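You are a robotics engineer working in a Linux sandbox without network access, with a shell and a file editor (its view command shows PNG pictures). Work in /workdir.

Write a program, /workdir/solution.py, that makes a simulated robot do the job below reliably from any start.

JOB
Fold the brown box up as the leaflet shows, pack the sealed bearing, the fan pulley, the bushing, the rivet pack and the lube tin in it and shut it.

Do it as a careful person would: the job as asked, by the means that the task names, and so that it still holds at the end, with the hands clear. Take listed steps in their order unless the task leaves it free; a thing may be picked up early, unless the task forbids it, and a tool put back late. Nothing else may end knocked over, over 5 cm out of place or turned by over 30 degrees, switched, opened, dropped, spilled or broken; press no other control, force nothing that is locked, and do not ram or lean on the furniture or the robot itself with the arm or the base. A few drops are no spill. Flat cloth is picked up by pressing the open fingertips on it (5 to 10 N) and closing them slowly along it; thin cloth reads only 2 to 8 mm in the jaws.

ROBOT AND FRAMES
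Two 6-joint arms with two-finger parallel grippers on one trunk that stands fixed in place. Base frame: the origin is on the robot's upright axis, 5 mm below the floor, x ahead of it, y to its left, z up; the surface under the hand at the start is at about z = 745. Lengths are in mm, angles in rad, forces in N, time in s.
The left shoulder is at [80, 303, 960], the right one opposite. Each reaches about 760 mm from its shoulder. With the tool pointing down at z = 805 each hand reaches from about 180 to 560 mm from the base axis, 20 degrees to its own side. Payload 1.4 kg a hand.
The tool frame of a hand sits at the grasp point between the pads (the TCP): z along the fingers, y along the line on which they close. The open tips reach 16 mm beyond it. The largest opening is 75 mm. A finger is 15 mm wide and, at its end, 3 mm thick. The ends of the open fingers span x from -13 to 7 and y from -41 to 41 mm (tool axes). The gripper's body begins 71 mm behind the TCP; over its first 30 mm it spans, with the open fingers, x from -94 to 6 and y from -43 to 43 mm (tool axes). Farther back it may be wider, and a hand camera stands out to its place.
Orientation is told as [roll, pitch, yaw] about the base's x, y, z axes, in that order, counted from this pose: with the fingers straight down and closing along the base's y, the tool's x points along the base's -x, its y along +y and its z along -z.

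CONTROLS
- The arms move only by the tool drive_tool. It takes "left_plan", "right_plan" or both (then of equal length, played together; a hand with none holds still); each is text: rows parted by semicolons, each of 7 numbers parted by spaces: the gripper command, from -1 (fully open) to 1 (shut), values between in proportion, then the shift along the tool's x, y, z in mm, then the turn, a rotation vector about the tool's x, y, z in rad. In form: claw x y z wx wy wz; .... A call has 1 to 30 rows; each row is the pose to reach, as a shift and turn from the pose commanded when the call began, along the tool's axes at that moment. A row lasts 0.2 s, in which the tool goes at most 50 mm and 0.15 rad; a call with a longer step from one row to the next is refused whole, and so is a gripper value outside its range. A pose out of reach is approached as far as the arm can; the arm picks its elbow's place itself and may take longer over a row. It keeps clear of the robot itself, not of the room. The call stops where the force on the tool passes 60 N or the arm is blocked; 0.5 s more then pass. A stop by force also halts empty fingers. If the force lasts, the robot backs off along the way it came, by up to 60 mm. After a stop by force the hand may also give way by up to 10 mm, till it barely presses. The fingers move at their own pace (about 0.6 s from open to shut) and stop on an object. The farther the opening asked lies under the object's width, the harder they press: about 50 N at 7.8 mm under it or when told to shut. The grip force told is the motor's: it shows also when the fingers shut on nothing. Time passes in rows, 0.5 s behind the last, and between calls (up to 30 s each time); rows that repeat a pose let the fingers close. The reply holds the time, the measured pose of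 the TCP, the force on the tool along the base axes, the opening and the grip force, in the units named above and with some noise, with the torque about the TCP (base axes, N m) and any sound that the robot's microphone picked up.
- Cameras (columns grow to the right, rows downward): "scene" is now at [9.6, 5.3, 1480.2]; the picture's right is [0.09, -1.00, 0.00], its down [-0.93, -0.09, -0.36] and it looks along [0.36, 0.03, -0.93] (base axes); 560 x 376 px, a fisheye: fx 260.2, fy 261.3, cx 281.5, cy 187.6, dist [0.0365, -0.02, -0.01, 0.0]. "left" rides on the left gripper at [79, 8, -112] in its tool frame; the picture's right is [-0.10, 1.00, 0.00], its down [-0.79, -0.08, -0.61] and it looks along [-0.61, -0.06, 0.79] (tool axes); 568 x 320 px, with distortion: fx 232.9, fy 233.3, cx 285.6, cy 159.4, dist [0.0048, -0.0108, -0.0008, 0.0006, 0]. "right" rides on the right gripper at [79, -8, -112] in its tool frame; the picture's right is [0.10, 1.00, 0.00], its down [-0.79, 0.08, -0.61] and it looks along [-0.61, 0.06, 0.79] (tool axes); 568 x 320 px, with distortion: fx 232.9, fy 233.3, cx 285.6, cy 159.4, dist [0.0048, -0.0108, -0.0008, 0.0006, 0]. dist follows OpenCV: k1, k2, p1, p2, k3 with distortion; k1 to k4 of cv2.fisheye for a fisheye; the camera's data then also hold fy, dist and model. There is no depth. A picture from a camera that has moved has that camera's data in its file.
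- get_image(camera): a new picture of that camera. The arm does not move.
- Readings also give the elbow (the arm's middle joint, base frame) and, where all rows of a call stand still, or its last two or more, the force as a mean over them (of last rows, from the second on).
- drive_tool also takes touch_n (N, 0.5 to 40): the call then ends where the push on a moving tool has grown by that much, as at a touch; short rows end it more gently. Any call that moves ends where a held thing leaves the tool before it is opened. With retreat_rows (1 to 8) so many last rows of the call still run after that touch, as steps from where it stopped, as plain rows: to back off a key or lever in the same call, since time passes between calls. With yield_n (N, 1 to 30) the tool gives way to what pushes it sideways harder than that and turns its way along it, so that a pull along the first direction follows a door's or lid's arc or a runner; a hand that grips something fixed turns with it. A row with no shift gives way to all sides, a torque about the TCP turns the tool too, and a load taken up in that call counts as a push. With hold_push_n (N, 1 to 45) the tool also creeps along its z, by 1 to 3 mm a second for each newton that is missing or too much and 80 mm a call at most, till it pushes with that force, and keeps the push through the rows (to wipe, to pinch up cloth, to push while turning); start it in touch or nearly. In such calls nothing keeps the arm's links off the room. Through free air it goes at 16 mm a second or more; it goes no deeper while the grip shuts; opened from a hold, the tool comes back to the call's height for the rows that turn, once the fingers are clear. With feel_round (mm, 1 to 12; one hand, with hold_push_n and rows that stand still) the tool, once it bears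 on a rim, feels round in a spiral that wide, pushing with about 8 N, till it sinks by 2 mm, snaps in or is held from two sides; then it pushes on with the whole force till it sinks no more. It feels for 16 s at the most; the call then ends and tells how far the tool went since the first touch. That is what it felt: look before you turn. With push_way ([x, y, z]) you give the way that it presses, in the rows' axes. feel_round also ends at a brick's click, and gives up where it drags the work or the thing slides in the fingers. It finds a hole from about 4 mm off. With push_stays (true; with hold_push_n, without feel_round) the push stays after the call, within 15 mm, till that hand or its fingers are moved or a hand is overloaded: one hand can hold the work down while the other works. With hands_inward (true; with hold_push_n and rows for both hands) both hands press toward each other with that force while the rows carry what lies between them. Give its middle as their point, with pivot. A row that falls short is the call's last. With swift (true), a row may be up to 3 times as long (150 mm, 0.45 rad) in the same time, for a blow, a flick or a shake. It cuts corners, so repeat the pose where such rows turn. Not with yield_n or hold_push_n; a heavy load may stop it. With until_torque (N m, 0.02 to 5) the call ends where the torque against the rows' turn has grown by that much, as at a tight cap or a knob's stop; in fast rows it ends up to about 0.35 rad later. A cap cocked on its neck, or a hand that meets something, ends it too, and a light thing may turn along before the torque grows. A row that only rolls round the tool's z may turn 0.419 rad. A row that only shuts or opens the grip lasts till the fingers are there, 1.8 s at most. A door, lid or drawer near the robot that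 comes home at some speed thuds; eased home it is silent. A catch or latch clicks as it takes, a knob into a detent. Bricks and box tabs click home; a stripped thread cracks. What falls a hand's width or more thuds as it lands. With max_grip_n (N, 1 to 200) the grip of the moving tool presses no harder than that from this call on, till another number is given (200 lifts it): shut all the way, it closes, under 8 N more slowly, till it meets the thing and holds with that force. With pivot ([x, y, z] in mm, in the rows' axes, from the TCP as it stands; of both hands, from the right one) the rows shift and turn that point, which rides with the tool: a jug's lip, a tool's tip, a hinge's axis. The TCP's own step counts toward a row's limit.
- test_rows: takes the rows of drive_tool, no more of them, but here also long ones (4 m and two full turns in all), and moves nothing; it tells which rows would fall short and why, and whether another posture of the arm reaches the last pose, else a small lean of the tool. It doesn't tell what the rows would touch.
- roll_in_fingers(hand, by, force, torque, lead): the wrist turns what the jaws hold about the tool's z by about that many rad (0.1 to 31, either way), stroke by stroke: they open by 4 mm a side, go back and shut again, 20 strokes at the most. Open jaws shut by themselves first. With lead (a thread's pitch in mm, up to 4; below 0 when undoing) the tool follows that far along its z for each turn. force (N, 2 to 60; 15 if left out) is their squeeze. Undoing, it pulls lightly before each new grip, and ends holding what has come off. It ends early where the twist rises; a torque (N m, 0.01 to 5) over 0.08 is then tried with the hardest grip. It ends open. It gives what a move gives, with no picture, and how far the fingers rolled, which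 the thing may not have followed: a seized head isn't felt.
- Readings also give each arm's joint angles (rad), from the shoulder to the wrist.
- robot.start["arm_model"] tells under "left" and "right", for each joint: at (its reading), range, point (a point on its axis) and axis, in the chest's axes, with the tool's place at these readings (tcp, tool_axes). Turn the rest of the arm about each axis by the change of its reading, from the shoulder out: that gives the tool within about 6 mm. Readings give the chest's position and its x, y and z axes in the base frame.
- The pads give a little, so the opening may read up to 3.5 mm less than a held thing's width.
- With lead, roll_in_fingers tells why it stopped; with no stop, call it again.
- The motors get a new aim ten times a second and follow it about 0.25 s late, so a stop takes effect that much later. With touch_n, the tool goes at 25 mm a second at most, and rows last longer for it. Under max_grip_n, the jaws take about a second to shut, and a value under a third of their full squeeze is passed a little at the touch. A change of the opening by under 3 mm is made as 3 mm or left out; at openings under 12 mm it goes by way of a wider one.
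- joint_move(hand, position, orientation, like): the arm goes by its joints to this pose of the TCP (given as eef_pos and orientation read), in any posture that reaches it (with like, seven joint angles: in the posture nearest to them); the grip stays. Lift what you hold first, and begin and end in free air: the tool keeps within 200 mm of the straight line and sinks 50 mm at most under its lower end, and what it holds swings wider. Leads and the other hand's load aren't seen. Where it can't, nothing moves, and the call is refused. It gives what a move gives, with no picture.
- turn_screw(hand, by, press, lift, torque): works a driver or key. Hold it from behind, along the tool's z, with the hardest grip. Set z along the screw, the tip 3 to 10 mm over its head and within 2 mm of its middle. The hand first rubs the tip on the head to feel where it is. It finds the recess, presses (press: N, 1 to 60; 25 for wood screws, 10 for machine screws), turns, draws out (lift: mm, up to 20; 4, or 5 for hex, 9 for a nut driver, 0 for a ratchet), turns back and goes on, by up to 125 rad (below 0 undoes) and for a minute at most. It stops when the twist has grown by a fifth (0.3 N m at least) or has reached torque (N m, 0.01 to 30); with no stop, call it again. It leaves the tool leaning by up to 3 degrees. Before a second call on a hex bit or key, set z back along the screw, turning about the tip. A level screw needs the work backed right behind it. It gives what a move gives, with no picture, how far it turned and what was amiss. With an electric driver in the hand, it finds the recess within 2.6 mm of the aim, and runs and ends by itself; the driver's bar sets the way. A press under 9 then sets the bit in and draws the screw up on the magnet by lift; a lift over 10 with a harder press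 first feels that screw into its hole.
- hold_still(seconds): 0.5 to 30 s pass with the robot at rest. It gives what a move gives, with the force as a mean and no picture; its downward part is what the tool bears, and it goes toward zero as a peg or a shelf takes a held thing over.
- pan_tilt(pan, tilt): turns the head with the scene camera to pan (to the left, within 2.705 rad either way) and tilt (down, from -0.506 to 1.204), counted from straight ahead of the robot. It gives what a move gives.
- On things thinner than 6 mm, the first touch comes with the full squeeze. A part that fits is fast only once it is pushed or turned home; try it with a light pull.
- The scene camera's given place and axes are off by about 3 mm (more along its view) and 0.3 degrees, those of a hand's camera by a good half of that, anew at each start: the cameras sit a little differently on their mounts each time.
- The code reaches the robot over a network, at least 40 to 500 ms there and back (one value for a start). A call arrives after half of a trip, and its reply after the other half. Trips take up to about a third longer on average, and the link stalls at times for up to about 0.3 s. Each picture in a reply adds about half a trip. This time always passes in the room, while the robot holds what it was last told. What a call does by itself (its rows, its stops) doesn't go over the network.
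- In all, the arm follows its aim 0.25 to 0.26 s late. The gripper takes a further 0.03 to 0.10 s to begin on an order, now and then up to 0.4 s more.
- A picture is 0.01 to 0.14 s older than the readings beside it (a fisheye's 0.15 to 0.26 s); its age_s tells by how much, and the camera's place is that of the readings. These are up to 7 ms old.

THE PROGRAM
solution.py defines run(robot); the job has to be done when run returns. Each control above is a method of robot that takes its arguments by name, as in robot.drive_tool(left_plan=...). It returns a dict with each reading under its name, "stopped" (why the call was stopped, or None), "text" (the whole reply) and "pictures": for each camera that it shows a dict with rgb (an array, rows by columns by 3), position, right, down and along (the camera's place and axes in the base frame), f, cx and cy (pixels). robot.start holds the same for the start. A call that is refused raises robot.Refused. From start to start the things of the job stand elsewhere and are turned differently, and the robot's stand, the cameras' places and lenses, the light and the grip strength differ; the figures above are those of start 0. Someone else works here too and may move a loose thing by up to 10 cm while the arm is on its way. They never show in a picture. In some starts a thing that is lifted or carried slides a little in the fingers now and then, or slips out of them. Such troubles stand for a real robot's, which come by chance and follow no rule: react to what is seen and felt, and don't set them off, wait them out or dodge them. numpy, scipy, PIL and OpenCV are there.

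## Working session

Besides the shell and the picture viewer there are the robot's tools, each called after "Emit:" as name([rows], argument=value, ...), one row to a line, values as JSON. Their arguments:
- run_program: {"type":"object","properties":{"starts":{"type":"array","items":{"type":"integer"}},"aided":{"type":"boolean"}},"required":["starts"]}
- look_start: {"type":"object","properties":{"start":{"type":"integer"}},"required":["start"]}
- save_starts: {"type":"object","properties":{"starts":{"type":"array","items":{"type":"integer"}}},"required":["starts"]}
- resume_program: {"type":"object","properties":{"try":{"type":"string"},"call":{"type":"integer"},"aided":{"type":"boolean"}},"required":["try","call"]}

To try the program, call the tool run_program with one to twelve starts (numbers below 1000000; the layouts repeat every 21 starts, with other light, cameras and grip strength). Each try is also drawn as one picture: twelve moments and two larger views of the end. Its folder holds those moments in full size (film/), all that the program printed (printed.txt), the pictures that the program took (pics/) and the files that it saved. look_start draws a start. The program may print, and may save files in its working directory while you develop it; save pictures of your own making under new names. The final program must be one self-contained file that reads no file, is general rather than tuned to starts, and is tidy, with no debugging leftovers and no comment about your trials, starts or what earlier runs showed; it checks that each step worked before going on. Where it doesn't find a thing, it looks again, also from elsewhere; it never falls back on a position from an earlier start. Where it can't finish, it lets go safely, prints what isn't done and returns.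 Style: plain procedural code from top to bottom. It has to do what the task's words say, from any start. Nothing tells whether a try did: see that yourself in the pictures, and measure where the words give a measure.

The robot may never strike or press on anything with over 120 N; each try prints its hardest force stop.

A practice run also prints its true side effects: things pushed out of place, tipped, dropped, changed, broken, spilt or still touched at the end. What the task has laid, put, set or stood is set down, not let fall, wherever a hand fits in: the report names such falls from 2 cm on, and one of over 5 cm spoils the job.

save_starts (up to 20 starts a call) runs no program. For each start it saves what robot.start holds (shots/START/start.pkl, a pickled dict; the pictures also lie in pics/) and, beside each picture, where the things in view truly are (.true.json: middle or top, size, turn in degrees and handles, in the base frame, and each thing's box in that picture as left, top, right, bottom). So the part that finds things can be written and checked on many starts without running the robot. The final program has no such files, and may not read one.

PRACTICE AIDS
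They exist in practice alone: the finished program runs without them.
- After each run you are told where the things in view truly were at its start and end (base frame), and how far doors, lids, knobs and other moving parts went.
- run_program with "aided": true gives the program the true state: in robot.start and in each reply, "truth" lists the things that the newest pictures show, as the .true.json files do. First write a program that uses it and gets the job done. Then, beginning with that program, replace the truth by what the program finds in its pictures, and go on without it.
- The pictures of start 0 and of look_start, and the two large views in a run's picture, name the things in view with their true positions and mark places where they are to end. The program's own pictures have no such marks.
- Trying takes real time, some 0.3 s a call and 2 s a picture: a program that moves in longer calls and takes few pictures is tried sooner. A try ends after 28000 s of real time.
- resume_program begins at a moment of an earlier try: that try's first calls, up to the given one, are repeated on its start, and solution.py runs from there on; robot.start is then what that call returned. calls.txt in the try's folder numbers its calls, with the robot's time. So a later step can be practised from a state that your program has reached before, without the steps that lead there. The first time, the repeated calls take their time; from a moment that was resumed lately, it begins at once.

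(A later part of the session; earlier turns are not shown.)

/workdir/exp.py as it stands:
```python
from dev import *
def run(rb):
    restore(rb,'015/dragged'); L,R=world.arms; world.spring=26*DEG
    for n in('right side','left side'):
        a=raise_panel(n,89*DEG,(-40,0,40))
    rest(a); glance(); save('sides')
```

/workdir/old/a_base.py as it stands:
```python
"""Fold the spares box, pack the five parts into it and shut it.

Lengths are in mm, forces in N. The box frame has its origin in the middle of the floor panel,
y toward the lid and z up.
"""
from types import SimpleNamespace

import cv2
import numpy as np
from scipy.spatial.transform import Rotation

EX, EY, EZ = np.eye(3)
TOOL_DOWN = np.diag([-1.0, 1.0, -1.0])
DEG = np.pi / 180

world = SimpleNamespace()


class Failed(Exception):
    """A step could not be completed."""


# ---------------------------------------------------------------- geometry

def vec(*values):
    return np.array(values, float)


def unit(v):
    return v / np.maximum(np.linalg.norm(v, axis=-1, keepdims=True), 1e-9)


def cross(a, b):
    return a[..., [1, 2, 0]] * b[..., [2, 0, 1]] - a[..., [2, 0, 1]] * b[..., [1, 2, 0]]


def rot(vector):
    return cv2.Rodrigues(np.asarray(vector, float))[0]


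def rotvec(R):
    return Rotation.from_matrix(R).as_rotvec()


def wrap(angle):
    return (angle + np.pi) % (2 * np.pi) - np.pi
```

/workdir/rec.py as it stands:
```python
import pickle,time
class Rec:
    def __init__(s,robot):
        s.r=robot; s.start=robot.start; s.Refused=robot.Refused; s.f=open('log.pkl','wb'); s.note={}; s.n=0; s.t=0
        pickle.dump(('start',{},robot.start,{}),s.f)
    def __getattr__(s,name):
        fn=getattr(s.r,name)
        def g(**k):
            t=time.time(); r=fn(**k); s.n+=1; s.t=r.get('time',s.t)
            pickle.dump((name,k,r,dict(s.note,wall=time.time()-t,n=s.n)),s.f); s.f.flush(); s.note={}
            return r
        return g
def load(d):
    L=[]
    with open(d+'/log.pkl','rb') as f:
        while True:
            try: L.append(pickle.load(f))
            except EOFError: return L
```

```bash
cd /workdir && ls && wc -l src/*.py dev.py exp.py rec.py && cat src/a_base.py src/b_arm.py
```

```text
__pycache__
cal0.py
cal1.py
dev.py
exp.py
flat0.py
geo.py
kin.py
lg.py
mont.py
old
parts.py
pics
rec.py
runs
shots
solution.py
src
start0
sync.py
t1.py
t2.py
t3.py
t4.py
t5.py
tab.py
top.py
v
   76 src/a_base.py
  134 src/b_arm.py
   96 src/c_box.py
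  137 src/d_room.py
  201 src/e_move.py
  252 src/f_see.py
   73 src/g_look.py
   94 src/h_fold.py
   54 dev.py
    6 exp.py
   18 rec.py
 1141 total
"""Fold the spares box, pack the five parts into it and shut it.

Lengths are in mm, forces in N, angles in rad. The box frame has its origin in the middle of the
floor panel, y toward the lid and z up. Most geometry functions also take stacks of their arguments.
"""
from itertools import product
from types import SimpleNamespace

import cv2
import numpy as np
from scipy.spatial.transform import Rotation

EX, EY, EZ = np.eye(3)
TOOL_DOWN = np.diag([-1.0, 1.0, -1.0])
DEG = np.pi / 180

world = SimpleNamespace()


class Failed(Exception):
    """A step could not be completed."""


# ---------------------------------------------------------------- geometry

def vec(*values):
    return np.array(values, float)


def norm(v):
    return np.sqrt(dot(v, v))


def dot(a, b):
    return (a * b).sum(-1)


def unit(v):
    return v / np.maximum(norm(v), 1e-9)[..., None]


def cross(a, b):
    return a[..., [1, 2, 0]] * b[..., [2, 0, 1]] - a[..., [2, 0, 1]] * b[..., [1, 2, 0]]


def apply(R, v):
    return (R @ v[..., None])[..., 0]


def inverse(R):
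    return np.swapaxes(R, -1, -2)


def blend(a, b, angle):
    """The direction that lies at this angle from a toward b."""
    return np.cos(angle)[..., None] * a + np.sin(angle)[..., None] * b


def rot(vector):
    angle = norm(vector)[..., None, None]
    K = cross(np.eye(3), unit(vector)[..., None, :])
    return np.eye(3) + np.sin(angle) * K + (1 - np.cos(angle)) * (K @ K)


def turn(axis, angle):
    return rot(axis * np.asarray(angle)[..., None])


def rotvec(R):
    return Rotation.from_matrix(R).as_rotvec()


def wrap(angle):
    return (angle + np.pi) % (2 * np.pi) - np.pi


# ---------------------------------------------------------------- arm model

JOINTS = [0, 1, 3, 4, 5, 6]
SHOULDER = vec(60, 300, 0)                              # the left one, from the chest
SHOULDER_OUT, UPPER_ARM, FOREARM, FOREARM_BEND, WRIST = 20, 264, 252.2, 0.2402, 74
WRIST_TO_TCP = vec(44, 0, 166.3)
LINK_MASS = vec(0.1, 1.4, 1.0, 0.45, 0.35, 0.9)
STIFFNESS = vec(80, 80, 80, 10, 10, 10)                 # N m per rad of command lead
FRICTION = vec(7, 5, 9, 13, 17, 12) * 1e-3              # lead that sets an unloaded joint moving
LOAD_FRICTION = vec(2, 2.4, 2.2, 12, 12, 12) * 1e-3     # more lead per N m of load
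LASH_TORQUE = vec(0.3, 0.3, 0.3, 0.1, 0.1, 0.1)
NO_FORCE = np.zeros(6)                                  # a force, and the tool point it acts at

# An arm's calibration: joint zeros, flex, backlash, shoulder shift and tilt, camera mount.
ZERO, FLEX, LASH, SHIFT, TILT, MOUNT = (slice(0, 6), slice(6, 12), slice(12, 18), slice(18, 21),
                                        slice(21, 24), slice(24, 30))
CAL_MEAN = np.r_[np.zeros(6), -1e-3 * vec(1, 1, 1, 5, 5, 5), np.full(6, -1e-3), np.zeros(12)]
CAL_SPREAD = np.r_[vec(20, 20, 20, 45, 45, 45) * 1e-3, vec(0.5, 0.5, 0.6, 3, 3, 3) * 1e-3,
                   np.full(6, 1e-3), 12, 10, 8, 0.015, 0.015, 1e-4, 1.8, 1.8, 2.0, np.full(3, 0.004)]


def make_arm(start, hand, first_index):
    side = 1 if hand == "left" else -1
    arm = SimpleNamespace(
        hand=hand, side=side, cal=slice(first_index, first_index + len(CAL_MEAN)),
        shoulder=np.array(start["chest position"]) + SHOULDER * [1, side, 1],
        limits=np.array(start["arm_model"][hand]["range"])[JOINTS],
        extra=np.zeros((2, 6)), gap=75.0, way=np.zeros(6), load=None, load_size=0.0)
    read_arm(arm, start)
    arm.command = arm.q.copy()
    return arm


def chain(arm, q):
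    """Nominal tool position and axes, joint points and joint axes."""
    q1, q2, q3, q4, q5, q6 = np.moveaxis(q, -1, 0)
    out, across = blend(EX, EY, -arm.side * q1), blend(EY, -EX, -arm.side * q1)
    shoulder = arm.shoulder + SHOULDER_OUT * out
    elbow = shoulder + UPPER_ARM * blend(EZ, out, q2)
    wrist = elbow + FOREARM * blend(EZ, out, q2 + q3 - FOREARM_BEND)
    ahead = blend(EZ, out, q2 + q3 + q4)
    under = cross(across, ahead)
    hand = wrist + WRIST * ahead
    z = blend(ahead, across, arm.side * (q5 - np.pi / 2))
    x = blend(under, cross(z, under), -arm.side * q6)
    R = np.stack([x, cross(z, x), z], -1)
    points = np.stack([arm.shoulder + 0 * out, shoulder, elbow, wrist, hand, hand], -2)
    axes = np.stack([0 * out - arm.side * EZ, across, across, across, -arm.side * under,
                     -arm.side * z], -2)
    return hand + R @ WRIST_TO_TCP, R, points, axes


def solve_joints(arm, p, R):
    """Nominal inverse kinematics; a pose beyond the reach gives an elbow bent the wrong way."""
    hand = p - R @ WRIST_TO_TCP - arm.shoulder
    heading = np.arctan2(hand[..., 1], hand[..., 0])
    out, across = blend(EX, EY, heading), blend(EY, -EX, heading)
    x, z = R[..., 0], R[..., 2]
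    slope = np.pi - np.arctan2(dot(z, out), -z[..., 2])
    ahead = blend(EZ, out, slope)
    under = cross(across, ahead)
    wrist = hand - WRIST * ahead - SHOULDER_OUT * out
    cosine = (dot(wrist, wrist) - UPPER_ARM ** 2 - FOREARM ** 2) / (2 * UPPER_ARM * FOREARM)
    bend = np.arccos(np.minimum(cosine, 1)) - np.maximum(cosine - 1, 0)
    q2 = np.arctan2(dot(wrist, out), wrist[..., 2]) \
        - np.arctan2(FOREARM * np.sin(bend), UPPER_ARM + FOREARM * np.cos(bend))
    q3 = bend + FOREARM_BEND
    return np.stack([-arm.side * heading, q2, q3, slope - q2 - q3,
                     np.pi / 2 + arm.side * np.arcsin(np.clip(dot(z, across), -1, 1)),
                     -arm.side * np.arctan2(dot(x, cross(z, under)), dot(x, under))], -1)


def joint_loads(arm, q, force=NO_FORCE):
    """Motor torques that bear the arm's weight, and those that exert a force at the fingertips."""
    p, R, points, axes = chain(arm, q)
    centres = (points[..., [1, 1, 2, 4, 5, 5], :] + points[..., [1, 2, 3, 4, 5, 5], :]) / 2
    centres[..., 5, :] += R @ vec(12, 0, 45)
    outer = np.triu(np.ones((6, 6))) * LINK_MASS
    weight = 9.81e-3 * cross(axes, outer @ centres - outer.sum(1)[:, None] * points)[..., 2]
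    contact = (p + apply(R, force[..., 3:]))[..., None, :]
    return weight, 1e-3 * dot(cross(axes, contact - points), force[..., None, :3])


def strain(arm, q, push):
    """How near a push comes to the command lead at which the robot takes the arm for blocked."""
    lead = push / STIFFNESS
    return np.maximum(np.abs(lead).max(-1) / 0.29, norm(chain(arm, q + lead)[0] - chain(arm, q)[0]) / 160)


def joint_error(cal, torque):
    """True minus read joint angles."""
    return cal[..., ZERO] + cal[..., FLEX] * torque + cal[..., LASH] * np.tanh(torque / LASH_TORQUE)


def true_chain(arm, q, cal=None):
    """Tool position, tool axes and joint points in the room, for true joint angles."""
    cal = world.x[arm.cal] if cal is None else cal
    p, R, points, _ = chain(arm, q)
    tilt, origin = rot(cal[..., TILT]), arm.shoulder + cal[..., SHIFT]
    return (apply(tilt, p - arm.shoulder) + origin, tilt @ R,
            (points - arm.shoulder) @ inverse(tilt) + origin[..., None, :])


def true_joints_for(arm, p, R):
    cal = world.x[arm.cal]
    back = rot(-cal[TILT])
    return solve_joints(arm, apply(back, p - cal[SHIFT] - arm.shoulder) + arm.shoulder, back @ R)


def motor_torque(arm):
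    return joint_loads(arm, arm.q)[0] + STIFFNESS * (arm.command - arm.q)


def true_joints(arm):
    return arm.q + joint_error(world.x[arm.cal], motor_torque(arm))


def tool_pose(arm):
    return true_chain(arm, true_joints(arm))[:2]


def tool_point(arm, point):
    p, R = tool_pose(arm)
    return p + R @ point


def read_arm(arm, reply):
    arm.read_p = np.array(reply[arm.hand + "_eef_pos"])
    arm.read_R = Rotation.from_euler("xyz", reply[arm.hand + "_orientation"]).as_matrix() @ TOOL_DOWN
    arm.q = solve_joints(arm, arm.read_p, arm.read_R)
    arm.read_gap = reply[arm.hand + "_finger_gap"]
    arm.read_grip = reply[arm.hand + "_grip_force"]
```

```bash
cd /workdir && cat src/c_box.py src/d_room.py
```

```text
# ---------------------------------------------------------------- box model

CARD = 3.0


def panel(name, parent, hinge, outward, outline):
    outline = np.c_[outline, np.zeros(len(outline))]
    if cross(outline, np.roll(outline, -1, 0))[:, 2].sum() < 0:
        outline = outline[::-1]
    hinge = vec(*hinge, 0)
    return SimpleNamespace(name=name, parent=parent, hinge=hinge, outward=outward, outline=outline,
                           axis=cross(outward, EZ), width=((outline - hinge) @ outward).max())


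def blank_panels():
    """The panels of the flat blank, each after the one that it hangs on."""
    def whole(*half):
        return list(half) + [(-x, y) for x, y in half[::-1]]

    panels = [
        panel("floor", None, (0, 0), EY, whole((101.5, -91.5), (101.5, 91.5))),
        panel("front wall", "floor", (0, -91.5), -EY, whole((103, -91.5), (103, -139.5))),
        panel("wall top", "front wall", (0, -139.5), -EY, whole((99.5, -139.5), (99.5, -146.4))),
        panel("inner wall", "wall top", (0, -146.4), -EY, whole((99.5, -146.4), (98, -192.7))),
        panel("back wall", "floor", (0, 91.5), EY, whole((101, 91.5), (101, 139.6))),
        panel("lid", "back wall", (0, 139.6), EY, whole((96.5, 139.6), (96.5, 312.6))),
        panel("flap", "lid", (0, 312.6), EY, whole((90.5, 312.6), (79, 352.5)))]
    for side, sign in (("left", -1), ("right", 1)):
        for name, parent, hinge, outward, outline in (
                ("side", "floor", (101.5, 0), EX,
                 [(101.5, -88.2), (149.6, -88.2), (149.6, 88.2), (101.5, 88.2)]),
                ("front ear", side + " side", (127, -88.2), -EY,
                 [(105.5, -88.2), (105.5, -146), (139, -146), (148.7, -127), (148.7, -88.2)]),
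                ("back ear", side + " side", (126, 88.2), EY,
                 [(104.5, 88.2), (104.5, 144), (138, 144), (147.3, 125), (147.3, 88.2)]),
                ("wing", "lid", (96.5, 240), EX,
                 [(96.5, 145), (108, 151), (121, 163), (135.5, 190), (135.5, 292), (96.5, 307)])):
            panels.append(panel(side + " " + name, parent, vec(*hinge) * [sign, 1],
                                outward * [sign, 1, 1], np.array(outline) * [sign, 1]))
    for index, item in enumerate(panels):
        item.index = index
    return {item.name: item for item in panels}


PANELS = blank_panels()

# The estimated state: both arms' calibration, the head camera's error, and the box's pose,
# its size against the drawing and its crease angles.
HEAD, BOX, SIZE, CREASES = slice(60, 66), slice(66, 70), 70, slice(71, 71 + len(PANELS))


def crease(name):
    """Where a panel's angle is kept in the state."""
    return CREASES.start + PANELS[name].index


def box_pose(x=None):
    x = world.x if x is None else x
    return x[..., BOX][..., :3], turn(EZ, x[..., BOX][..., 3])


def box_point(*point):
    origin, R = box_pose()
    return origin + world.x[SIZE] * R @ vec(*point)


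def panel_frames(x):
    """For each panel, the shift and turn that take it from the flat blank to its place."""
    frames = {"floor": box_pose(x)}
    for item in list(PANELS.values())[1:]:
        shift, R = frames[item.parent]
        turned = R @ turn(item.axis, x[..., crease(item.name)])
        frames[item.name] = shift + x[..., SIZE, None] * ((R - turned) @ item.hinge), turned
    return frames


def hinge_frame(name, x=None):
    """A crease's middle and axis, the direction of its panel when flat, and the parent's normal."""
    item = PANELS[name]
    shift, R = panel_frames(world.x if x is None else x)[item.parent]
    return shift + world.x[SIZE] * R @ item.hinge, R @ item.axis, R @ item.outward, R[:, 2]


def panel_point(name, point, x=None):
    """Where a point of the flat blank is now."""
    shift, R = panel_frames(world.x if x is None else x)[name]
    return shift + world.x[SIZE] * R @ point


def with_angles(angles):
    x = world.x.copy()
    for name, angle in angles.items():
        x[crease(name)] = angle
    return x


# ---------------------------------------------------------------- clearance

# Balls that cover a finger (y counted from its pad) and the rest of a hand, in the tool frame.
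FINGER_BALLS = vec((1, 2, 11, 5), (1, 5, -8, 6), (-20, 5, -10, 6), (-2, 9, -32, 9), (-22, 9, -32, 9),
                   (-44, 9, -35, 9), (-6, 17, -60, 13), (-44, 17, -60, 13), (-80, 17, -66, 13))
HAND_BALLS = vec(*[(x, y, -89, 20) for x in (-13, -44, -75) for y in (-24, 24)],
                 (-44, 0, -122, 35), (12, 0, -125, 18), (48, 0, -125, 14), (88, 0, -120, 26))
LINK_BALLS = [(4, 4, 0, 38), (3, 4, 0.5, 38), (3, 3, 0, 42), (2, 3, 0.75, 48), (2, 3, 0.5, 55),
              (2, 3, 0.25, 55), (2, 2, 0, 55), (1, 2, 0.6, 50)]
FINGER_COUNT = 2 * len(FINGER_BALLS)
BALL_RADII = np.r_[FINGER_BALLS[:, 3], FINGER_BALLS[:, 3], HAND_BALLS[:, 3], vec(*LINK_BALLS)[:, 3]]


def block(centre, half, R=np.eye(3), pad=0.0):
    return np.r_[centre, half, pad, R.ravel()]


BODY_BLOCKS = [block((0, 0, 700), (160, 400, 193), pad=15), block((0, 0, 1200), (60, 70, 400), pad=20)]


def arm_balls(arm, q, gap):
    p, R, points = true_chain(arm, q)
    finger = FINGER_BALLS[:, :3] + EY * (gap + 0 * q[..., 0])[..., None, None] / 2
    hand = np.concatenate([finger, finger * [1, -1, 1], 0 * finger[..., :1, :] + HAND_BALLS[:, :3]], -2)
    links = np.stack([points[..., a, :] * (1 - t) + points[..., b, :] * t for a, b, t, _ in LINK_BALLS], -2)
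    return np.concatenate([hand @ inverse(R) + p[..., None, :], links], -2)


def card_blocks(x=None):
    blocks = []
    for name, (shift, R) in panel_frames(world.x if x is None else x).items():
        outline = world.x[SIZE] * PANELS[name].outline
        low, high = outline.min(0), outline.max(0)
        blocks.append(block(shift + R @ (low + high) / 2, (high - low + CARD * EZ) / 2, R))
    return blocks


def table_height():
    return world.x[BOX][2] - CARD / 2


def table_block():
    return block((0, 0, table_height() - 200), (2000, 2000, 200))


def part_blocks(but=None):
    return [block(part.centre, part.size / 2, turn(EZ, part.yaw))
            for part in world.parts.values() if part is not but]


def fixed_blocks():
    return BODY_BLOCKS + world.furniture


def other(arm):
    return world.arms[arm is world.arms[0]]


def arm_blocks(arm, q=None):
    """An arm as an obstacle, with the margin that the robot keeps between its two arms."""
    balls = arm_balls(arm, true_joints(arm) if q is None else q, arm.gap)
    return [block(centre, (0, 0, 0), pad=radius + 15) for centre, radius in zip(balls, BALL_RADII)]


def distance(points, blocks):
    """How far each point is from the nearest block."""
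    nearest = np.full(points.shape[:-1], 1e4)
    for item in blocks:
        over = np.abs((points - item[:3]) @ item[7:].reshape(3, 3)) - item[3:6]
        outside = np.maximum(over, 0)
        depth = np.minimum(np.maximum(np.maximum(over[..., 0], over[..., 1]), over[..., 2]), 0)
        nearest = np.minimum(nearest, np.sqrt(np.einsum("...i,...i", outside, outside)) + depth - item[6])
    return nearest


def clearance(arm, q, gap, blocks, touched=()):
    """The least room around an arm. Its fingers may meet the touched blocks."""
    balls = arm_balls(arm, q, gap)
    room = distance(balls, blocks)
    room[..., FINGER_COUNT:] = np.minimum(room[..., FINGER_COUNT:],
                                          distance(balls[..., FINGER_COUNT:, :], touched))
    return (room - BALL_RADII).min(-1)


def joint_margin(arm, q):
    """The least angle left to a joint's stop; 150 mm of spare reach count as one rad."""
    read = q - world.x[arm.cal][ZERO]
    low = np.maximum(arm.limits[:, 0], [-2, -2, 0, -2, 0.15, -3])
    high = np.minimum(arm.limits[:, 1], [2, 3, 3, 2, np.pi - 0.15, 3])
    bend = q[..., 2] - FOREARM_BEND
    spare = (UPPER_ARM + FOREARM) * bend * np.abs(bend) / 8
    return np.minimum(np.minimum(read - low, high - read).min(-1), spare / 150)


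def stack(paths):
    """Paths of equal length as arrays of positions, axes, gaps and forces."""
    return [np.array([[point[k] for point in path] for path in paths], float) for k in range(4)]


def rate(arm, keys, costs, blocks, touched=(), keep=60):
    """Rate stacked key poses by their room at the joints and around the arm; under 0 is unusable."""
    p, R, gap, force = keys
    q = true_joints_for(arm, p, R)
    ease = (joint_margin(arm, q).min(-1) - 0.05) / 0.2
    ease[np.abs(np.diff(q, axis=-2)).max((-1, -2), initial=0) > 2.2] = -1
    rating = np.full(ease.shape, -1.0)
    order = np.argsort(costs - np.minimum(ease, 1), kind="stable")
    order = order[ease[order] > 0]
    for first in range(0, len(order), keep):
        some = order[first:first + keep]
        if rating.max() >= min(ease[some[0]], 1) - costs[some[0]] + 2:
            break
        push = joint_loads(arm, q[some], force[some])[1]
        aim = q[some] + push / STIFFNESS
        worst = np.minimum.reduce([
            (1.25 - strain(arm, q[some], push).max(-1)) / 0.25,
            ease[some], (joint_margin(arm, aim).min(-1) - 0.04) / 0.15,
            (clearance(arm, q[some], gap[some], blocks, touched).min(-1) - 2) / 20,
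            clearance(arm, aim, gap[some], BODY_BLOCKS).min(-1) / 10])
        rating[some] = np.where(worst > 0, np.maximum(np.minimum(worst, 1) - costs[some] + 2, 0.01), -1)
    return rating


def choose(options, keys_of, cost_of, what, arms=None, blocks=(), touched=None):
    """The best arm and option for a motion whose key poses depend on the option."""
    keys, costs = stack([keys_of(*option) for option in options]), vec(*[cost_of(*o) for o in options])
    touched = card_blocks() if touched is None else touched
    arms = arms or world.arms
    ratings = np.array([rate(arm, keys, costs, fixed_blocks() + list(blocks), touched + [table_block()])
                        for arm in arms])
    if ratings.max() < 0:
        raise Failed("no arm has room to " + what)
    which, best = np.unravel_index(ratings.argmax(), ratings.shape)
    log("choose", what, arms[which].hand, np.round(options[best], 2).tolist(), round(ratings.max() - 2, 2))  # DEV
    return arms[which], options[best]
```

```bash
cd /workdir && cat src/e_move.py
```

```text
# ---------------------------------------------------------------- motion

REST_JOINTS = vec(-0.15, -0.45, 2.25, 1.25, np.pi / 2, 0)


def call(name, **arguments):
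    reply = getattr(world.robot, name)(**arguments)
    if "left_eef_pos" in reply:
        for arm in world.arms:
            read_arm(arm, reply)
    world.last = reply  # DEV
    return reply


def friction_lead(arm, load, way):
    """How far the command has to run ahead for each joint to move the given way."""
    learnt = np.where(way > 0, arm.extra[0], arm.extra[1])
    return way * (FRICTION + LOAD_FRICTION * np.abs(load)) + learnt


def plan_commands(arm, joints, gaps, forces):
    """Joint commands that allow for friction, sag and the force to be exerted."""
    at, way, run, ways = true_joints(arm), arm.way, np.zeros(6), []
    for q in joints:
        moving = np.abs(q - at) > 0.0015
        run = np.where(moving, np.where(np.sign(q - at) == way, run, 0) + np.abs(q - at), run)
        way = np.where(moving, np.sign(q - at), way)
        at = np.where(moving, q, at)
        ways.append(way)
    weight, push = joint_loads(arm, joints, forces)
    push = push / np.maximum(strain(arm, joints, push), 1)[:, None]
    lead = friction_lead(arm, weight + push, np.array(ways)) + push / STIFFNESS
    read = joints - joint_error(world.x[arm.cal], weight + STIFFNESS * lead)
    low = np.maximum(arm.limits[:, 0] + 0.01, [-3, -3, FOREARM_BEND + 0.1, -3, 0, -3])
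    commands = np.c_[np.clip(read + lead, low, arm.limits[:, 1] - 0.01), gaps]
    return SimpleNamespace(commands=commands, way=way, run=run, read=read[-1])


def send_rows(arms, commands, **options):
    """Play joint commands (rows by arms by 7) in one call."""
    plans = {}
    for k, arm in enumerate(arms):
        (p0, R0), (p, R) = chain(arm, arm.command)[:2], chain(arm, commands[:, k, :6])[:2]
        rows = np.c_[np.clip(1 - commands[:, k, 6] / 37.5, -1, 1), (p - p0) @ R0, rotvec(R0.T @ R)]
        plans[arm.hand + "_plan"] = ";".join(" ".join("%.5f" % v for v in row) for row in rows)
    reply = call("drive_tool", **plans, **options)
    for k, arm in enumerate(arms):
        arm.command, arm.gap = commands[-1, k, :6], commands[-1, k, 6]
    if reply["stopped"] or any("out of reach" in key for key in reply):
        log("CUT", reply["stopped"], [reply[key] for key in reply if "out of reach" in key])  # DEV
        for arm in arms:
            arm.command, arm.in_step = arm.q.copy(), False
        raise Failed("a move was cut short")


def play_joints(tracks, hold=0, free=False, **options):
    """Follow (arm, joints, gaps, forces) tracks together. Free moves also teach the joint friction."""
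    arms = [track[0] for track in tracks]
    plans = [plan_commands(*track) for track in tracks]
    count = max(len(plan.commands) for plan in plans)
    knots = np.stack([np.vstack([np.r_[arm.command, arm.gap],
                                 plan.commands[np.minimum(np.arange(count), len(plan.commands) - 1)]])
                      for arm, plan in zip(arms, plans)], 1)
    size = np.abs(np.diff(knots[..., :6], axis=0)).max((1, 2)) / 0.2
    for k, arm in enumerate(arms):
        p, R = chain(arm, knots[:, k, :6])[:2]
        size = np.maximum.reduce([size, norm(np.diff(p, axis=0)) / 47,
                                  norm(rotvec(inverse(R[:-1]) @ R[1:])) / 0.142])
    rows = np.concatenate([np.linspace(a, b, int(s) + 2)[1:] for a, b, s in zip(knots, knots[1:], size)]
                          + [knots[-1:]] * hold)
    for first in range(0, len(rows), 30):
        send_rows(arms, rows[first:first + 30], **options)
    for arm, plan in zip(arms, plans):
        arm.way = plan.way
        if free:
            change = 0.4 * np.clip(plan.read - arm.q, -0.02, 0.02) * (plan.run > 0.03)
            arm.extra = arm.extra + [change * (plan.way > 0), change * (plan.way < 0)]


def track(arm, path):
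    p, R, gaps, forces = (values[0] for values in stack([path]))
    joints = true_joints_for(arm, p, R)
    if joint_margin(arm, joints).min() < -0.2:
        raise Failed("a pose is out of the %s arm's reach" % arm.hand)
    return arm, joints, gaps, forces


def play(arm, path, **options):
    """Follow a path of (position, axes, gap, force) points, one every 0.2 s."""
    play_joints([track(arm, path)], **options)
    arm.aim = path[-1]


def place(point, R, tool, gap, force=np.zeros(3)):
    """The path point that has this point of the tool at that point of the room."""
    return point - R @ tool, R, gap, np.r_[force, tool]


def between(start, end, count):
    turning = rotvec(end[1] @ start[1].T)
    return [(start[0] + (end[0] - start[0]) * t, rot(turning * t) @ start[1],
             start[2] + (end[2] - start[2]) * t, start[3] + (end[3] - start[3]) * t)
            for t in np.arange(1, count + 1) / count]


def through(start, points, step):
    """A path from a start (left out) through the points, in steps of about this length."""
    path = [start]
    for end in points:
        last = path[-1]
        size = max(norm(end[0] - last[0]), 80 * norm(rotvec(end[1] @ last[1].T))) / step
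        path += between(last, end, int(max(size, norm(end[3][:3] - last[3][:3]) / 9)) + 1)
    return path[1:]


def here(arm):
    return (*tool_pose(arm), arm.gap, NO_FORCE)


def shifted(point, shift, gap=None):
    return point[0] + shift, point[1], point[2] if gap is None else gap, np.r_[0, 0, 0, point[3][3:]]


def move(arm, *points, step=15.0, **options):
    play(arm, through(arm.aim, points, step), **options)


def grip(arm, gap, force):
    """Work the fingers alone; returns the opening that they come to."""
    rows = np.array([[np.r_[arm.command, gap]]] * 5)
    rows[0, 0, 5] -= 0.008 * (arm.way[5] or 1)          # a row that moves does not wait for the jaws
    send_rows([arm], rows, max_grip_n=force)
    arm.aim = (*arm.aim[:2], gap, arm.aim[3])
    return arm.read_gap


def joint_line(knots, step):
    return np.concatenate([np.linspace(a, b, int(np.abs(b - a).max() / step) + 2)[1:]
                           for a, b in zip(knots, knots[1:])])


def find_route(arm, start, goal, gap, blocks):
    """Joint-space corners of a clear route; near its ends it may pass as close as they lie."""
    ends = np.array([start, goal])
    room, tips = clearance(arm, ends, gap, blocks), true_chain(arm, ends)[0]

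    def clear(a, b):
        q = joint_line([a, b], 0.04)
        away = norm(true_chain(arm, q)[0][:, None] - tips)
        wanted = np.minimum((np.minimum(room, 12) - 4 + 0.2 * away).min(1), 25 + arm.load_size)
        return (clearance(arm, q, gap, blocks) > wanted).all()

    if clear(start, goal):
        return [start, goal]
    lifts = [np.zeros(6), vec(0, -0.2, 0.05, 0.1, 0, 0), vec(0, -0.45, 0.15, 0.15, 0, 0)]
    firsts, lasts = ([q for q in (np.clip(end + lift, *(arm.limits + [0.15, -0.15]).T) for lift in lifts)
                      if clear(end, q)] for end in ends)
    random = np.random.default_rng(0)
    for spread in (0, 0.2, 0.4, 0.7):
        vias = start + (goal - start) * random.uniform(0.2, 0.8, (60, 1)) \
            + spread * (random.normal(size=(60, 6)) - [0, 1.2, 0, 0, 0, 0])
        vias = vias[(joint_margin(arm, vias) > 0.1) & (clearance(arm, vias, gap, blocks) > 30)]
        middles = [[q] for q in sorted(vias, key=lambda q: norm(q - ends).sum())[:12]] if spread else [[]]
        for middle, first, last in product(middles, firsts, lasts):
            knots = [first] + middle + [last]
            if all(clear(a, b) for a, b in zip(knots, knots[1:])):
                return [start] + knots + [goal]
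    raise Failed("the %s arm has no clear route" % arm.hand)


def travel_joints(arm, goal, gap=None):
    gap = arm.gap if gap is None else gap
    route = find_route(arm, true_joints(arm), goal, max(gap, arm.read_gap), everything_but(arm))
    joints = joint_line(route, 0.01)
    p, R = true_chain(arm, joints)[:2]
    steps = np.maximum.reduce([norm(np.diff(p, axis=0)) / 40, np.abs(np.diff(joints, axis=0)).max(1) / 0.16,
                               norm(np.diff(R, axis=0).reshape(-1, 9)) / 0.17])
    rows = np.r_[np.nonzero(np.diff(np.floor(np.r_[0, np.cumsum(steps)] + 0.5)))[0], -1]
    play_joints([(arm, joints[rows], np.full(len(rows), gap), NO_FORCE)], hold=1, free=True)
    arm.aim = (p[-1], R[-1], gap, NO_FORCE)


def travel(arm, point):
    """Go to a point in free air by a clear route."""
    travel_joints(arm, true_joints_for(arm, *point[:2]), point[2])


def rest(arm):
    if np.abs(true_joints(arm) - REST_JOINTS).max() > 0.15:
        travel_joints(arm, REST_JOINTS)


def take_control(arm):
    """Make the robot's own idea of the commanded pose known, by commanding the present one."""
    p, R = arm.read_p + 5 * EZ, arm.read_R
    call("joint_move", hand=arm.hand, position=p.tolist(),
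         orientation=Rotation.from_matrix(R @ TOOL_DOWN).as_euler("xyz").tolist())
    arm.command, arm.in_step = solve_joints(arm, p, R), True
    arm.aim = here(arm)
```

```bash
cd /workdir && cat src/f_see.py
```

```text
# ---------------------------------------------------------------- cameras

# Corners of a finger (y counted from its pad) and of the gripper's body, in the tool frame.
FINGER_CORNERS = vec((7, 0, 16), (7, 3.5, 16), (-7, 0, 16), (-7, 3.5, 16), (-57, 0, -32), (-57, 19, -32),
                     (7, 13, -15), (7, 0, -60), (7, 29, -60), (-90, 0, -62), (-90, 30, -62))
TIP_CORNERS = vec((5.4, 0.6, 16), (5.4, 3, 16), (-5, 0.6, 16), (6.5, 0.6, -4), (6.5, 8, -4), (-25, 0.6, -4))
BODY_CORNERS = vec(*product((6, -94), (-44, 44), (-69, -100)))
VIEW_SPREAD = vec(0.4, 0.4, 0.4, 1e-3, 1e-3, 1e-3)      # what the model misses of a single view


def camera_axes(picture):
    return Rotation.from_matrix(np.array([picture[k] for k in ("right", "down", "along")]).T).as_matrix()


def make_view(picture, arm=None):
    colour = cv2.GaussianBlur(picture["rgb"].astype(np.float32), (0, 0), 0.6) + 4
    view = SimpleNamespace(
        picture=picture, arm=arm, colour=colour, position=np.array(picture["position"]),
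        axes=camera_axes(picture), hidden=np.zeros(colour.shape[:2], np.float32),
        warmth=(colour[..., 0] - colour[..., 2]) / (colour[..., 0] + colour[..., 2]))
    view.balls = np.vstack([np.c_[arm_balls(item, true_joints(item), item.read_gap), BALL_RADII + 8]
                            for item in world.arms if item is not arm])
    if arm:
        R = view.axes @ arm.camera[1].T
        view.q = solve_joints(arm, view.position - R @ arm.camera[0], R)
        view.torque = joint_loads(arm, view.q)[0] + STIFFNESS * (arm.command - view.q)
        view.gap = arm.read_gap
        finger = FINGER_CORNERS + EY * view.gap / 2
        for corners in (finger, finger * [1, -1, 1], BODY_CORNERS):
            pixels = lens(picture, (corners - arm.camera[0]) @ arm.camera[1])
            cv2.fillConvexPoly(view.hidden, cv2.convexHull(np.int32(pixels)), 1)
        view.hidden = cv2.dilate(view.hidden, np.ones((11, 11)))
    return view


def take_view(arm=None):
    name = arm.hand if arm else "scene"
    world.robot.note = snapshot()  # DEV
    return make_view(call("get_image", camera=name)["pictures"][name], arm)


def lens(picture, local):
    """Pixels of points given in a camera's axes."""
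    k = picture["dist"]
    if picture["model"] == "fisheye":
        radius = np.maximum(norm(local[..., :2]), 1e-9)
        angle = np.arctan2(radius, local[..., 2])
        flat = local[..., :2] * (angle * np.polyval([*k[::-1], 1], angle ** 2) / radius)[..., None]
    else:
        flat = local[..., :2] / np.maximum(local[..., 2], 0.4 * norm(local))[..., None]
        square, skew = dot(flat, flat)[..., None], vec(k[3], k[2])
        flat = flat * (np.polyval([k[4], k[1], k[0], 1], square) + 2 * dot(flat, skew)[..., None]) \
            + square * skew
    return flat * [picture["f"], picture["fy"]] + [picture["cx"], picture["cy"]]


def camera_pose(view, x, error=np.zeros(6)):
    """A camera's true place and axes."""
    if view.arm:
        cal = x[..., view.arm.cal]
        p, R, _ = true_chain(view.arm, view.q + joint_error(cal, view.torque), cal)
        p, R, error = p + R @ view.arm.camera[0], R @ view.arm.camera[1], error + cal[..., MOUNT]
    else:
        p, R, error = view.position, view.axes, error + x[..., HEAD]
    return p + apply(R, error[..., :3]), R @ rot(error[..., 3:])


def project(view, points, pose=None):
    p, R = pose or camera_pose(view, world.x)
    return lens(view.picture, (points - p[..., None, :]) @ R)


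def sample(image, pixels, outside=0.0):
    """Image values at pixel places of any shape."""
    flat = np.float32(pixels).reshape(-1, 2)
    rows = np.resize(flat, (len(flat) // 4096 + 1, 4096, 2))
    values = cv2.remap(image, rows, None, cv2.INTER_LINEAR, borderValue=[outside] * 3)
    return values.reshape(-1, *image.shape[2:])[:len(flat)].reshape(pixels.shape[:-1] + image.shape[2:])


def behind_balls(origin, points, balls):
    rays, offsets = unit(points - origin), balls[:, :3] - origin
    along = rays @ offsets.T
    return ((dot(offsets, offsets) - along ** 2 < balls[:, 3] ** 2) & (along > 0)
            & (along < norm(points - origin)[..., None] + balls[:, 3])).any(-1)


# ---------------------------------------------------------------- following the card

def edge_points():
    """Points along the outlines of all panels: place, outward direction and panel number."""
    found = []
    for item in PANELS.values():
        for a, b in zip(item.outline, np.roll(item.outline, -1, 0)):
            count = int((norm(b - a) - 3) / 5)
            for t in (np.arange(count) - (count - 1) / 2) * 5:
                point = (a + b) / 2 + t * unit(b - a)
                on_tab = point[1] < -192 and 36 < abs(point[0]) < 77
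                if not on_tab:
                    found.append(np.r_[point, cross(unit(b - a), EZ), item.index])
    found = np.array(found)
    return found[:, :3], found[:, 3:6], found[:, 6].astype(int)


EDGE_POINTS, EDGE_OUTWARD, EDGE_PANEL = edge_points()


def card_points(x, points, panels):
    frames = list(panel_frames(x).values())
    shift, R = np.stack([f[0] for f in frames], -2), np.stack([f[1] for f in frames], -3)
    return shift[..., panels, :] + x[..., SIZE, None, None] * apply(R[..., panels, :, :], points)


def first_panel(origin, points, x):
    """The number of the panel that the ray through each point meets first, or -1."""
    nearest, number = np.full(len(points), np.inf), np.full(len(points), -1)
    for name, (shift, R) in panel_frames(x).items():
        outline = x[SIZE] * PANELS[name].outline
        start, rays = (origin - shift) @ R, (points - origin) @ R
        depth = -start[2] / (rays[:, 2] + 1e-9)
        outward = cross(np.roll(outline, -1, 0) - outline, EZ)
        met = ((start + depth[:, None] * rays) @ outward.T <= dot(outline, outward)).all(1) \
            & (depth > 0) & (depth < nearest)
        nearest[met], number[met] = depth[met], PANELS[name].index
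    return number


def visible_edges(view, x, pose):
    """The edge points that a view shows, with their pixels, normals and what lies beyond them."""
    origin = pose[0]
    middle, outward, normal = card_points(x, EDGE_POINTS + np.array([0 * EDGE_OUTWARD, EDGE_OUTWARD,
                                                                     0 * EDGE_OUTWARD + EZ]), EDGE_PANEL)
    outward, normal, ray = outward - middle, normal - middle, unit(middle - origin)
    away = unit(cross(ray, cross(outward, normal))) * np.sign(dot(ray, normal))[:, None]
    face = CARD / 2 * np.sign(dot(away, normal))[:, None]
    points = middle + face * normal
    pixels = project(view, points, pose)
    tangent = project(view, points + cross(outward, normal), pose) - pixels
    across = unit(tangent[:, ::-1] * [1, -1])
    across *= np.sign(dot(across, project(view, points + away, pose) - pixels))[:, None]
    margin = (1.5 + 2.5 * norm(middle - origin) / view.picture["f"])[:, None] * away
    inner, outer, farther = (first_panel(origin, middle + k * margin, x) for k in (-0.7, 0.7, 1.6))
    balls = np.vstack([view.balls] + [np.r_[part.centre, norm(part.size) / 2] for part in world.parts.values()])
    seen = (inner == EDGE_PANEL) & (outer == farther) & (sample(view.hidden, pixels, 1) == 0) \
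        & ~behind_balls(origin, points, balls)
    return SimpleNamespace(points=(EDGE_POINTS + face * EZ)[seen], panel=EDGE_PANEL[seen],
                           pixels=pixels[seen], across=across[seen], beyond=outer[seen])


def find_edges(view, edges, reach):
    """How many pixels outside each expected edge the picture shows one; NaN where it shows none."""
    steps = np.arange(-reach.max() - 3, reach.max() + 3.01, 0.5)
    spots = edges.pixels[:, None] + steps[:, None] * edges.across[:, None]
    warmth, red, hidden = sample(view.warmth, spots), sample(view.colour[..., 0], spots), \
        sample(view.hidden, spots, 1) > 0
    usable = ~hidden[:, :-8] & ~hidden[:, 8:] & (np.abs(steps[4:-4]) <= reach[:, None] + 1)
    drop = warmth[:, :-8] - warmth[:, 8:]
    rim = usable & (drop > 0.15) & (warmth[:, :-8] > 0.08) & (edges.beyond < 0)[:, None]
    score = np.maximum(red[:, 2:-6] - red[:, 6:-2], 0) * rim
    best = np.clip(score.argmax(1), 1, score.shape[1] - 2)
    before, peak, after = (score[np.arange(len(best)), best + k] for k in (-1, 0, 1))
    offset = steps[best + 4] + 0.25 * (before - after) / np.minimum(before - 2 * peak + after, -1e-6)
    return np.where((peak > 4) & (peak >= np.maximum(before, after)) & (before * after > 0), offset, np.nan)


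def fit_view(view):
    """Correct the state by the card edges in a view; returns the share of them that fit."""
    size = len(world.x)
    prior = np.diag(np.r_[np.zeros(size), VIEW_SPREAD ** 2])
    prior[:size, :size] = world.spread
    nudge = np.diag(0.01 * np.sqrt(prior.diagonal()) + 1e-7)
    start, change = np.r_[world.x, np.zeros(6)], np.zeros(size + 6)
    for limit in (32, 32, 20, 14, 8, 5, 3, 3):
        x = start + change
        edges = visible_edges(view, x[:size], camera_pose(view, x[:size], x[size:]))
        if len(edges.panel) < 15:
            return 0.0
        moved = project(view, card_points(x + nudge, edges.points, edges.panel),
                        camera_pose(view, x + nudge, (x + nudge)[:, size:]))
        slope = dot(moved - edges.pixels, edges.across).T / nudge.diagonal()
        reach = np.clip(3 * np.sqrt(dot(slope @ prior, slope)), 3, limit)
        offset = find_edges(view, edges, reach)
        found = np.isfinite(offset)
        slope, scale = slope[found], reach[found] / 5
        wanted = offset[found] + slope @ change
        for _ in range(5):
            weight = 1 / (scale ** 2 + (wanted - slope @ change) ** 2) / 8
            gain = np.linalg.solve(np.eye(size + 6) + prior @ (slope.T * weight) @ slope, prior)
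            change = gain @ (slope.T * weight) @ wanted
    fitting = np.abs(wanted - slope @ change) < 1.2
    share = fitting.sum() / max((edges.beyond < 0).sum(), 30)
    view.edges, view.offset, view.rms = edges, offset, np.median(np.abs(wanted - slope @ change))  # DEV
    if share > 0.35 and fitting.mean() > 0.7:
        world.x, world.spread = (start + change)[:size], (gain + gain.T)[:size, :size] / 2
        return share
    return 0.0


def find_fingertips(views):
    """How many pixels off their expected places the fingertips are in these views, and how surely."""
    view, arm = views[0], views[0].arm
    image = np.mean([np.log(item.colour.sum(-1)) for item in views], 0)
    found = []
    for side in (1, -1):
        corners = (TIP_CORNERS + EY * view.gap / 2) * [1, side, 1]
        pixels = lens(view.picture, (corners - arm.camera[0]) @ arm.camera[1])
        shape = np.ones((96, 96), np.float32)
        cv2.fillConvexPoly(shape, cv2.convexHull(np.int32(64 * (pixels - pixels[0]) + 760)), 0, shift=4)
        grid = np.stack(np.meshgrid(*[(np.arange(176) - 87.5) / 4] * 2), -1)
        match = cv2.matchTemplate(sample(image, pixels[0] + grid),
                                  cv2.GaussianBlur(shape, (0, 0), 4)[12:-12, 12:-12], cv2.TM_CCOEFF_NORMED)
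        _, quality, _, best = cv2.minMaxLoc(match)
        found.append((corners[0], pixels[0] + (np.array(best) - 52) / 4, quality))
    return found


def fit_fingertips(views):
    """Correct a hand camera's mount by where it sees its own fingertips."""
    arm, picture = views[0].arm, views[0].picture
    for corner, pixel, quality in find_fingertips(views):
        if quality > 0.8:
            error = (world.x + np.vstack([0 * world.x, 1e-5 * np.eye(len(world.x))]))[:, arm.cal][:, MOUNT]
            local = apply(rot(-error[:, 3:]), (corner - arm.camera[0]) @ arm.camera[1] - error[:, :3])
            expected = lens(picture, local)
            correct((expected[1:] - expected[0]).T / 1e-5, pixel - expected[0], 0.5)


def correct(slope, surprise, noise):
    """One Kalman step."""
    gain = world.spread @ slope.T @ np.linalg.inv(slope @ world.spread @ slope.T + noise ** 2 * np.eye(len(slope)))
    world.x = world.x + gain @ surprise
    world.spread = world.spread - gain @ slope @ world.spread


def loosen(where, spread):
    """Allow for a change in a part of the state."""
    index = np.arange(len(world.x))[where]
    world.spread[index, index] += np.square(spread)


def begin(robot):
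    world.robot, world.parts, world.furniture = robot, {}, []
    world.arms = [make_arm(robot.start, "left", 0), make_arm(robot.start, "right", len(CAL_MEAN))]
    world.x = np.r_[CAL_MEAN, CAL_MEAN, np.zeros(6), 430, 0, 744, 0, 1, np.zeros(len(PANELS))]
    world.spread = np.diag(np.r_[CAL_SPREAD, CAL_SPREAD, 3, 3, 4, np.full(3, 0.005), 8, 8, 8, 0.04, 0.015,
                                 np.full(len(PANELS), 1e-3)] ** 2)
    for arm in world.arms:
        picture = robot.start["pictures"][arm.hand]
        arm.camera = (picture["position"] - arm.read_p) @ arm.read_R, arm.read_R.T @ camera_axes(picture)
    world.open_view = {arm.hand: make_view(robot.start["pictures"][arm.hand], arm) for arm in world.arms}
```

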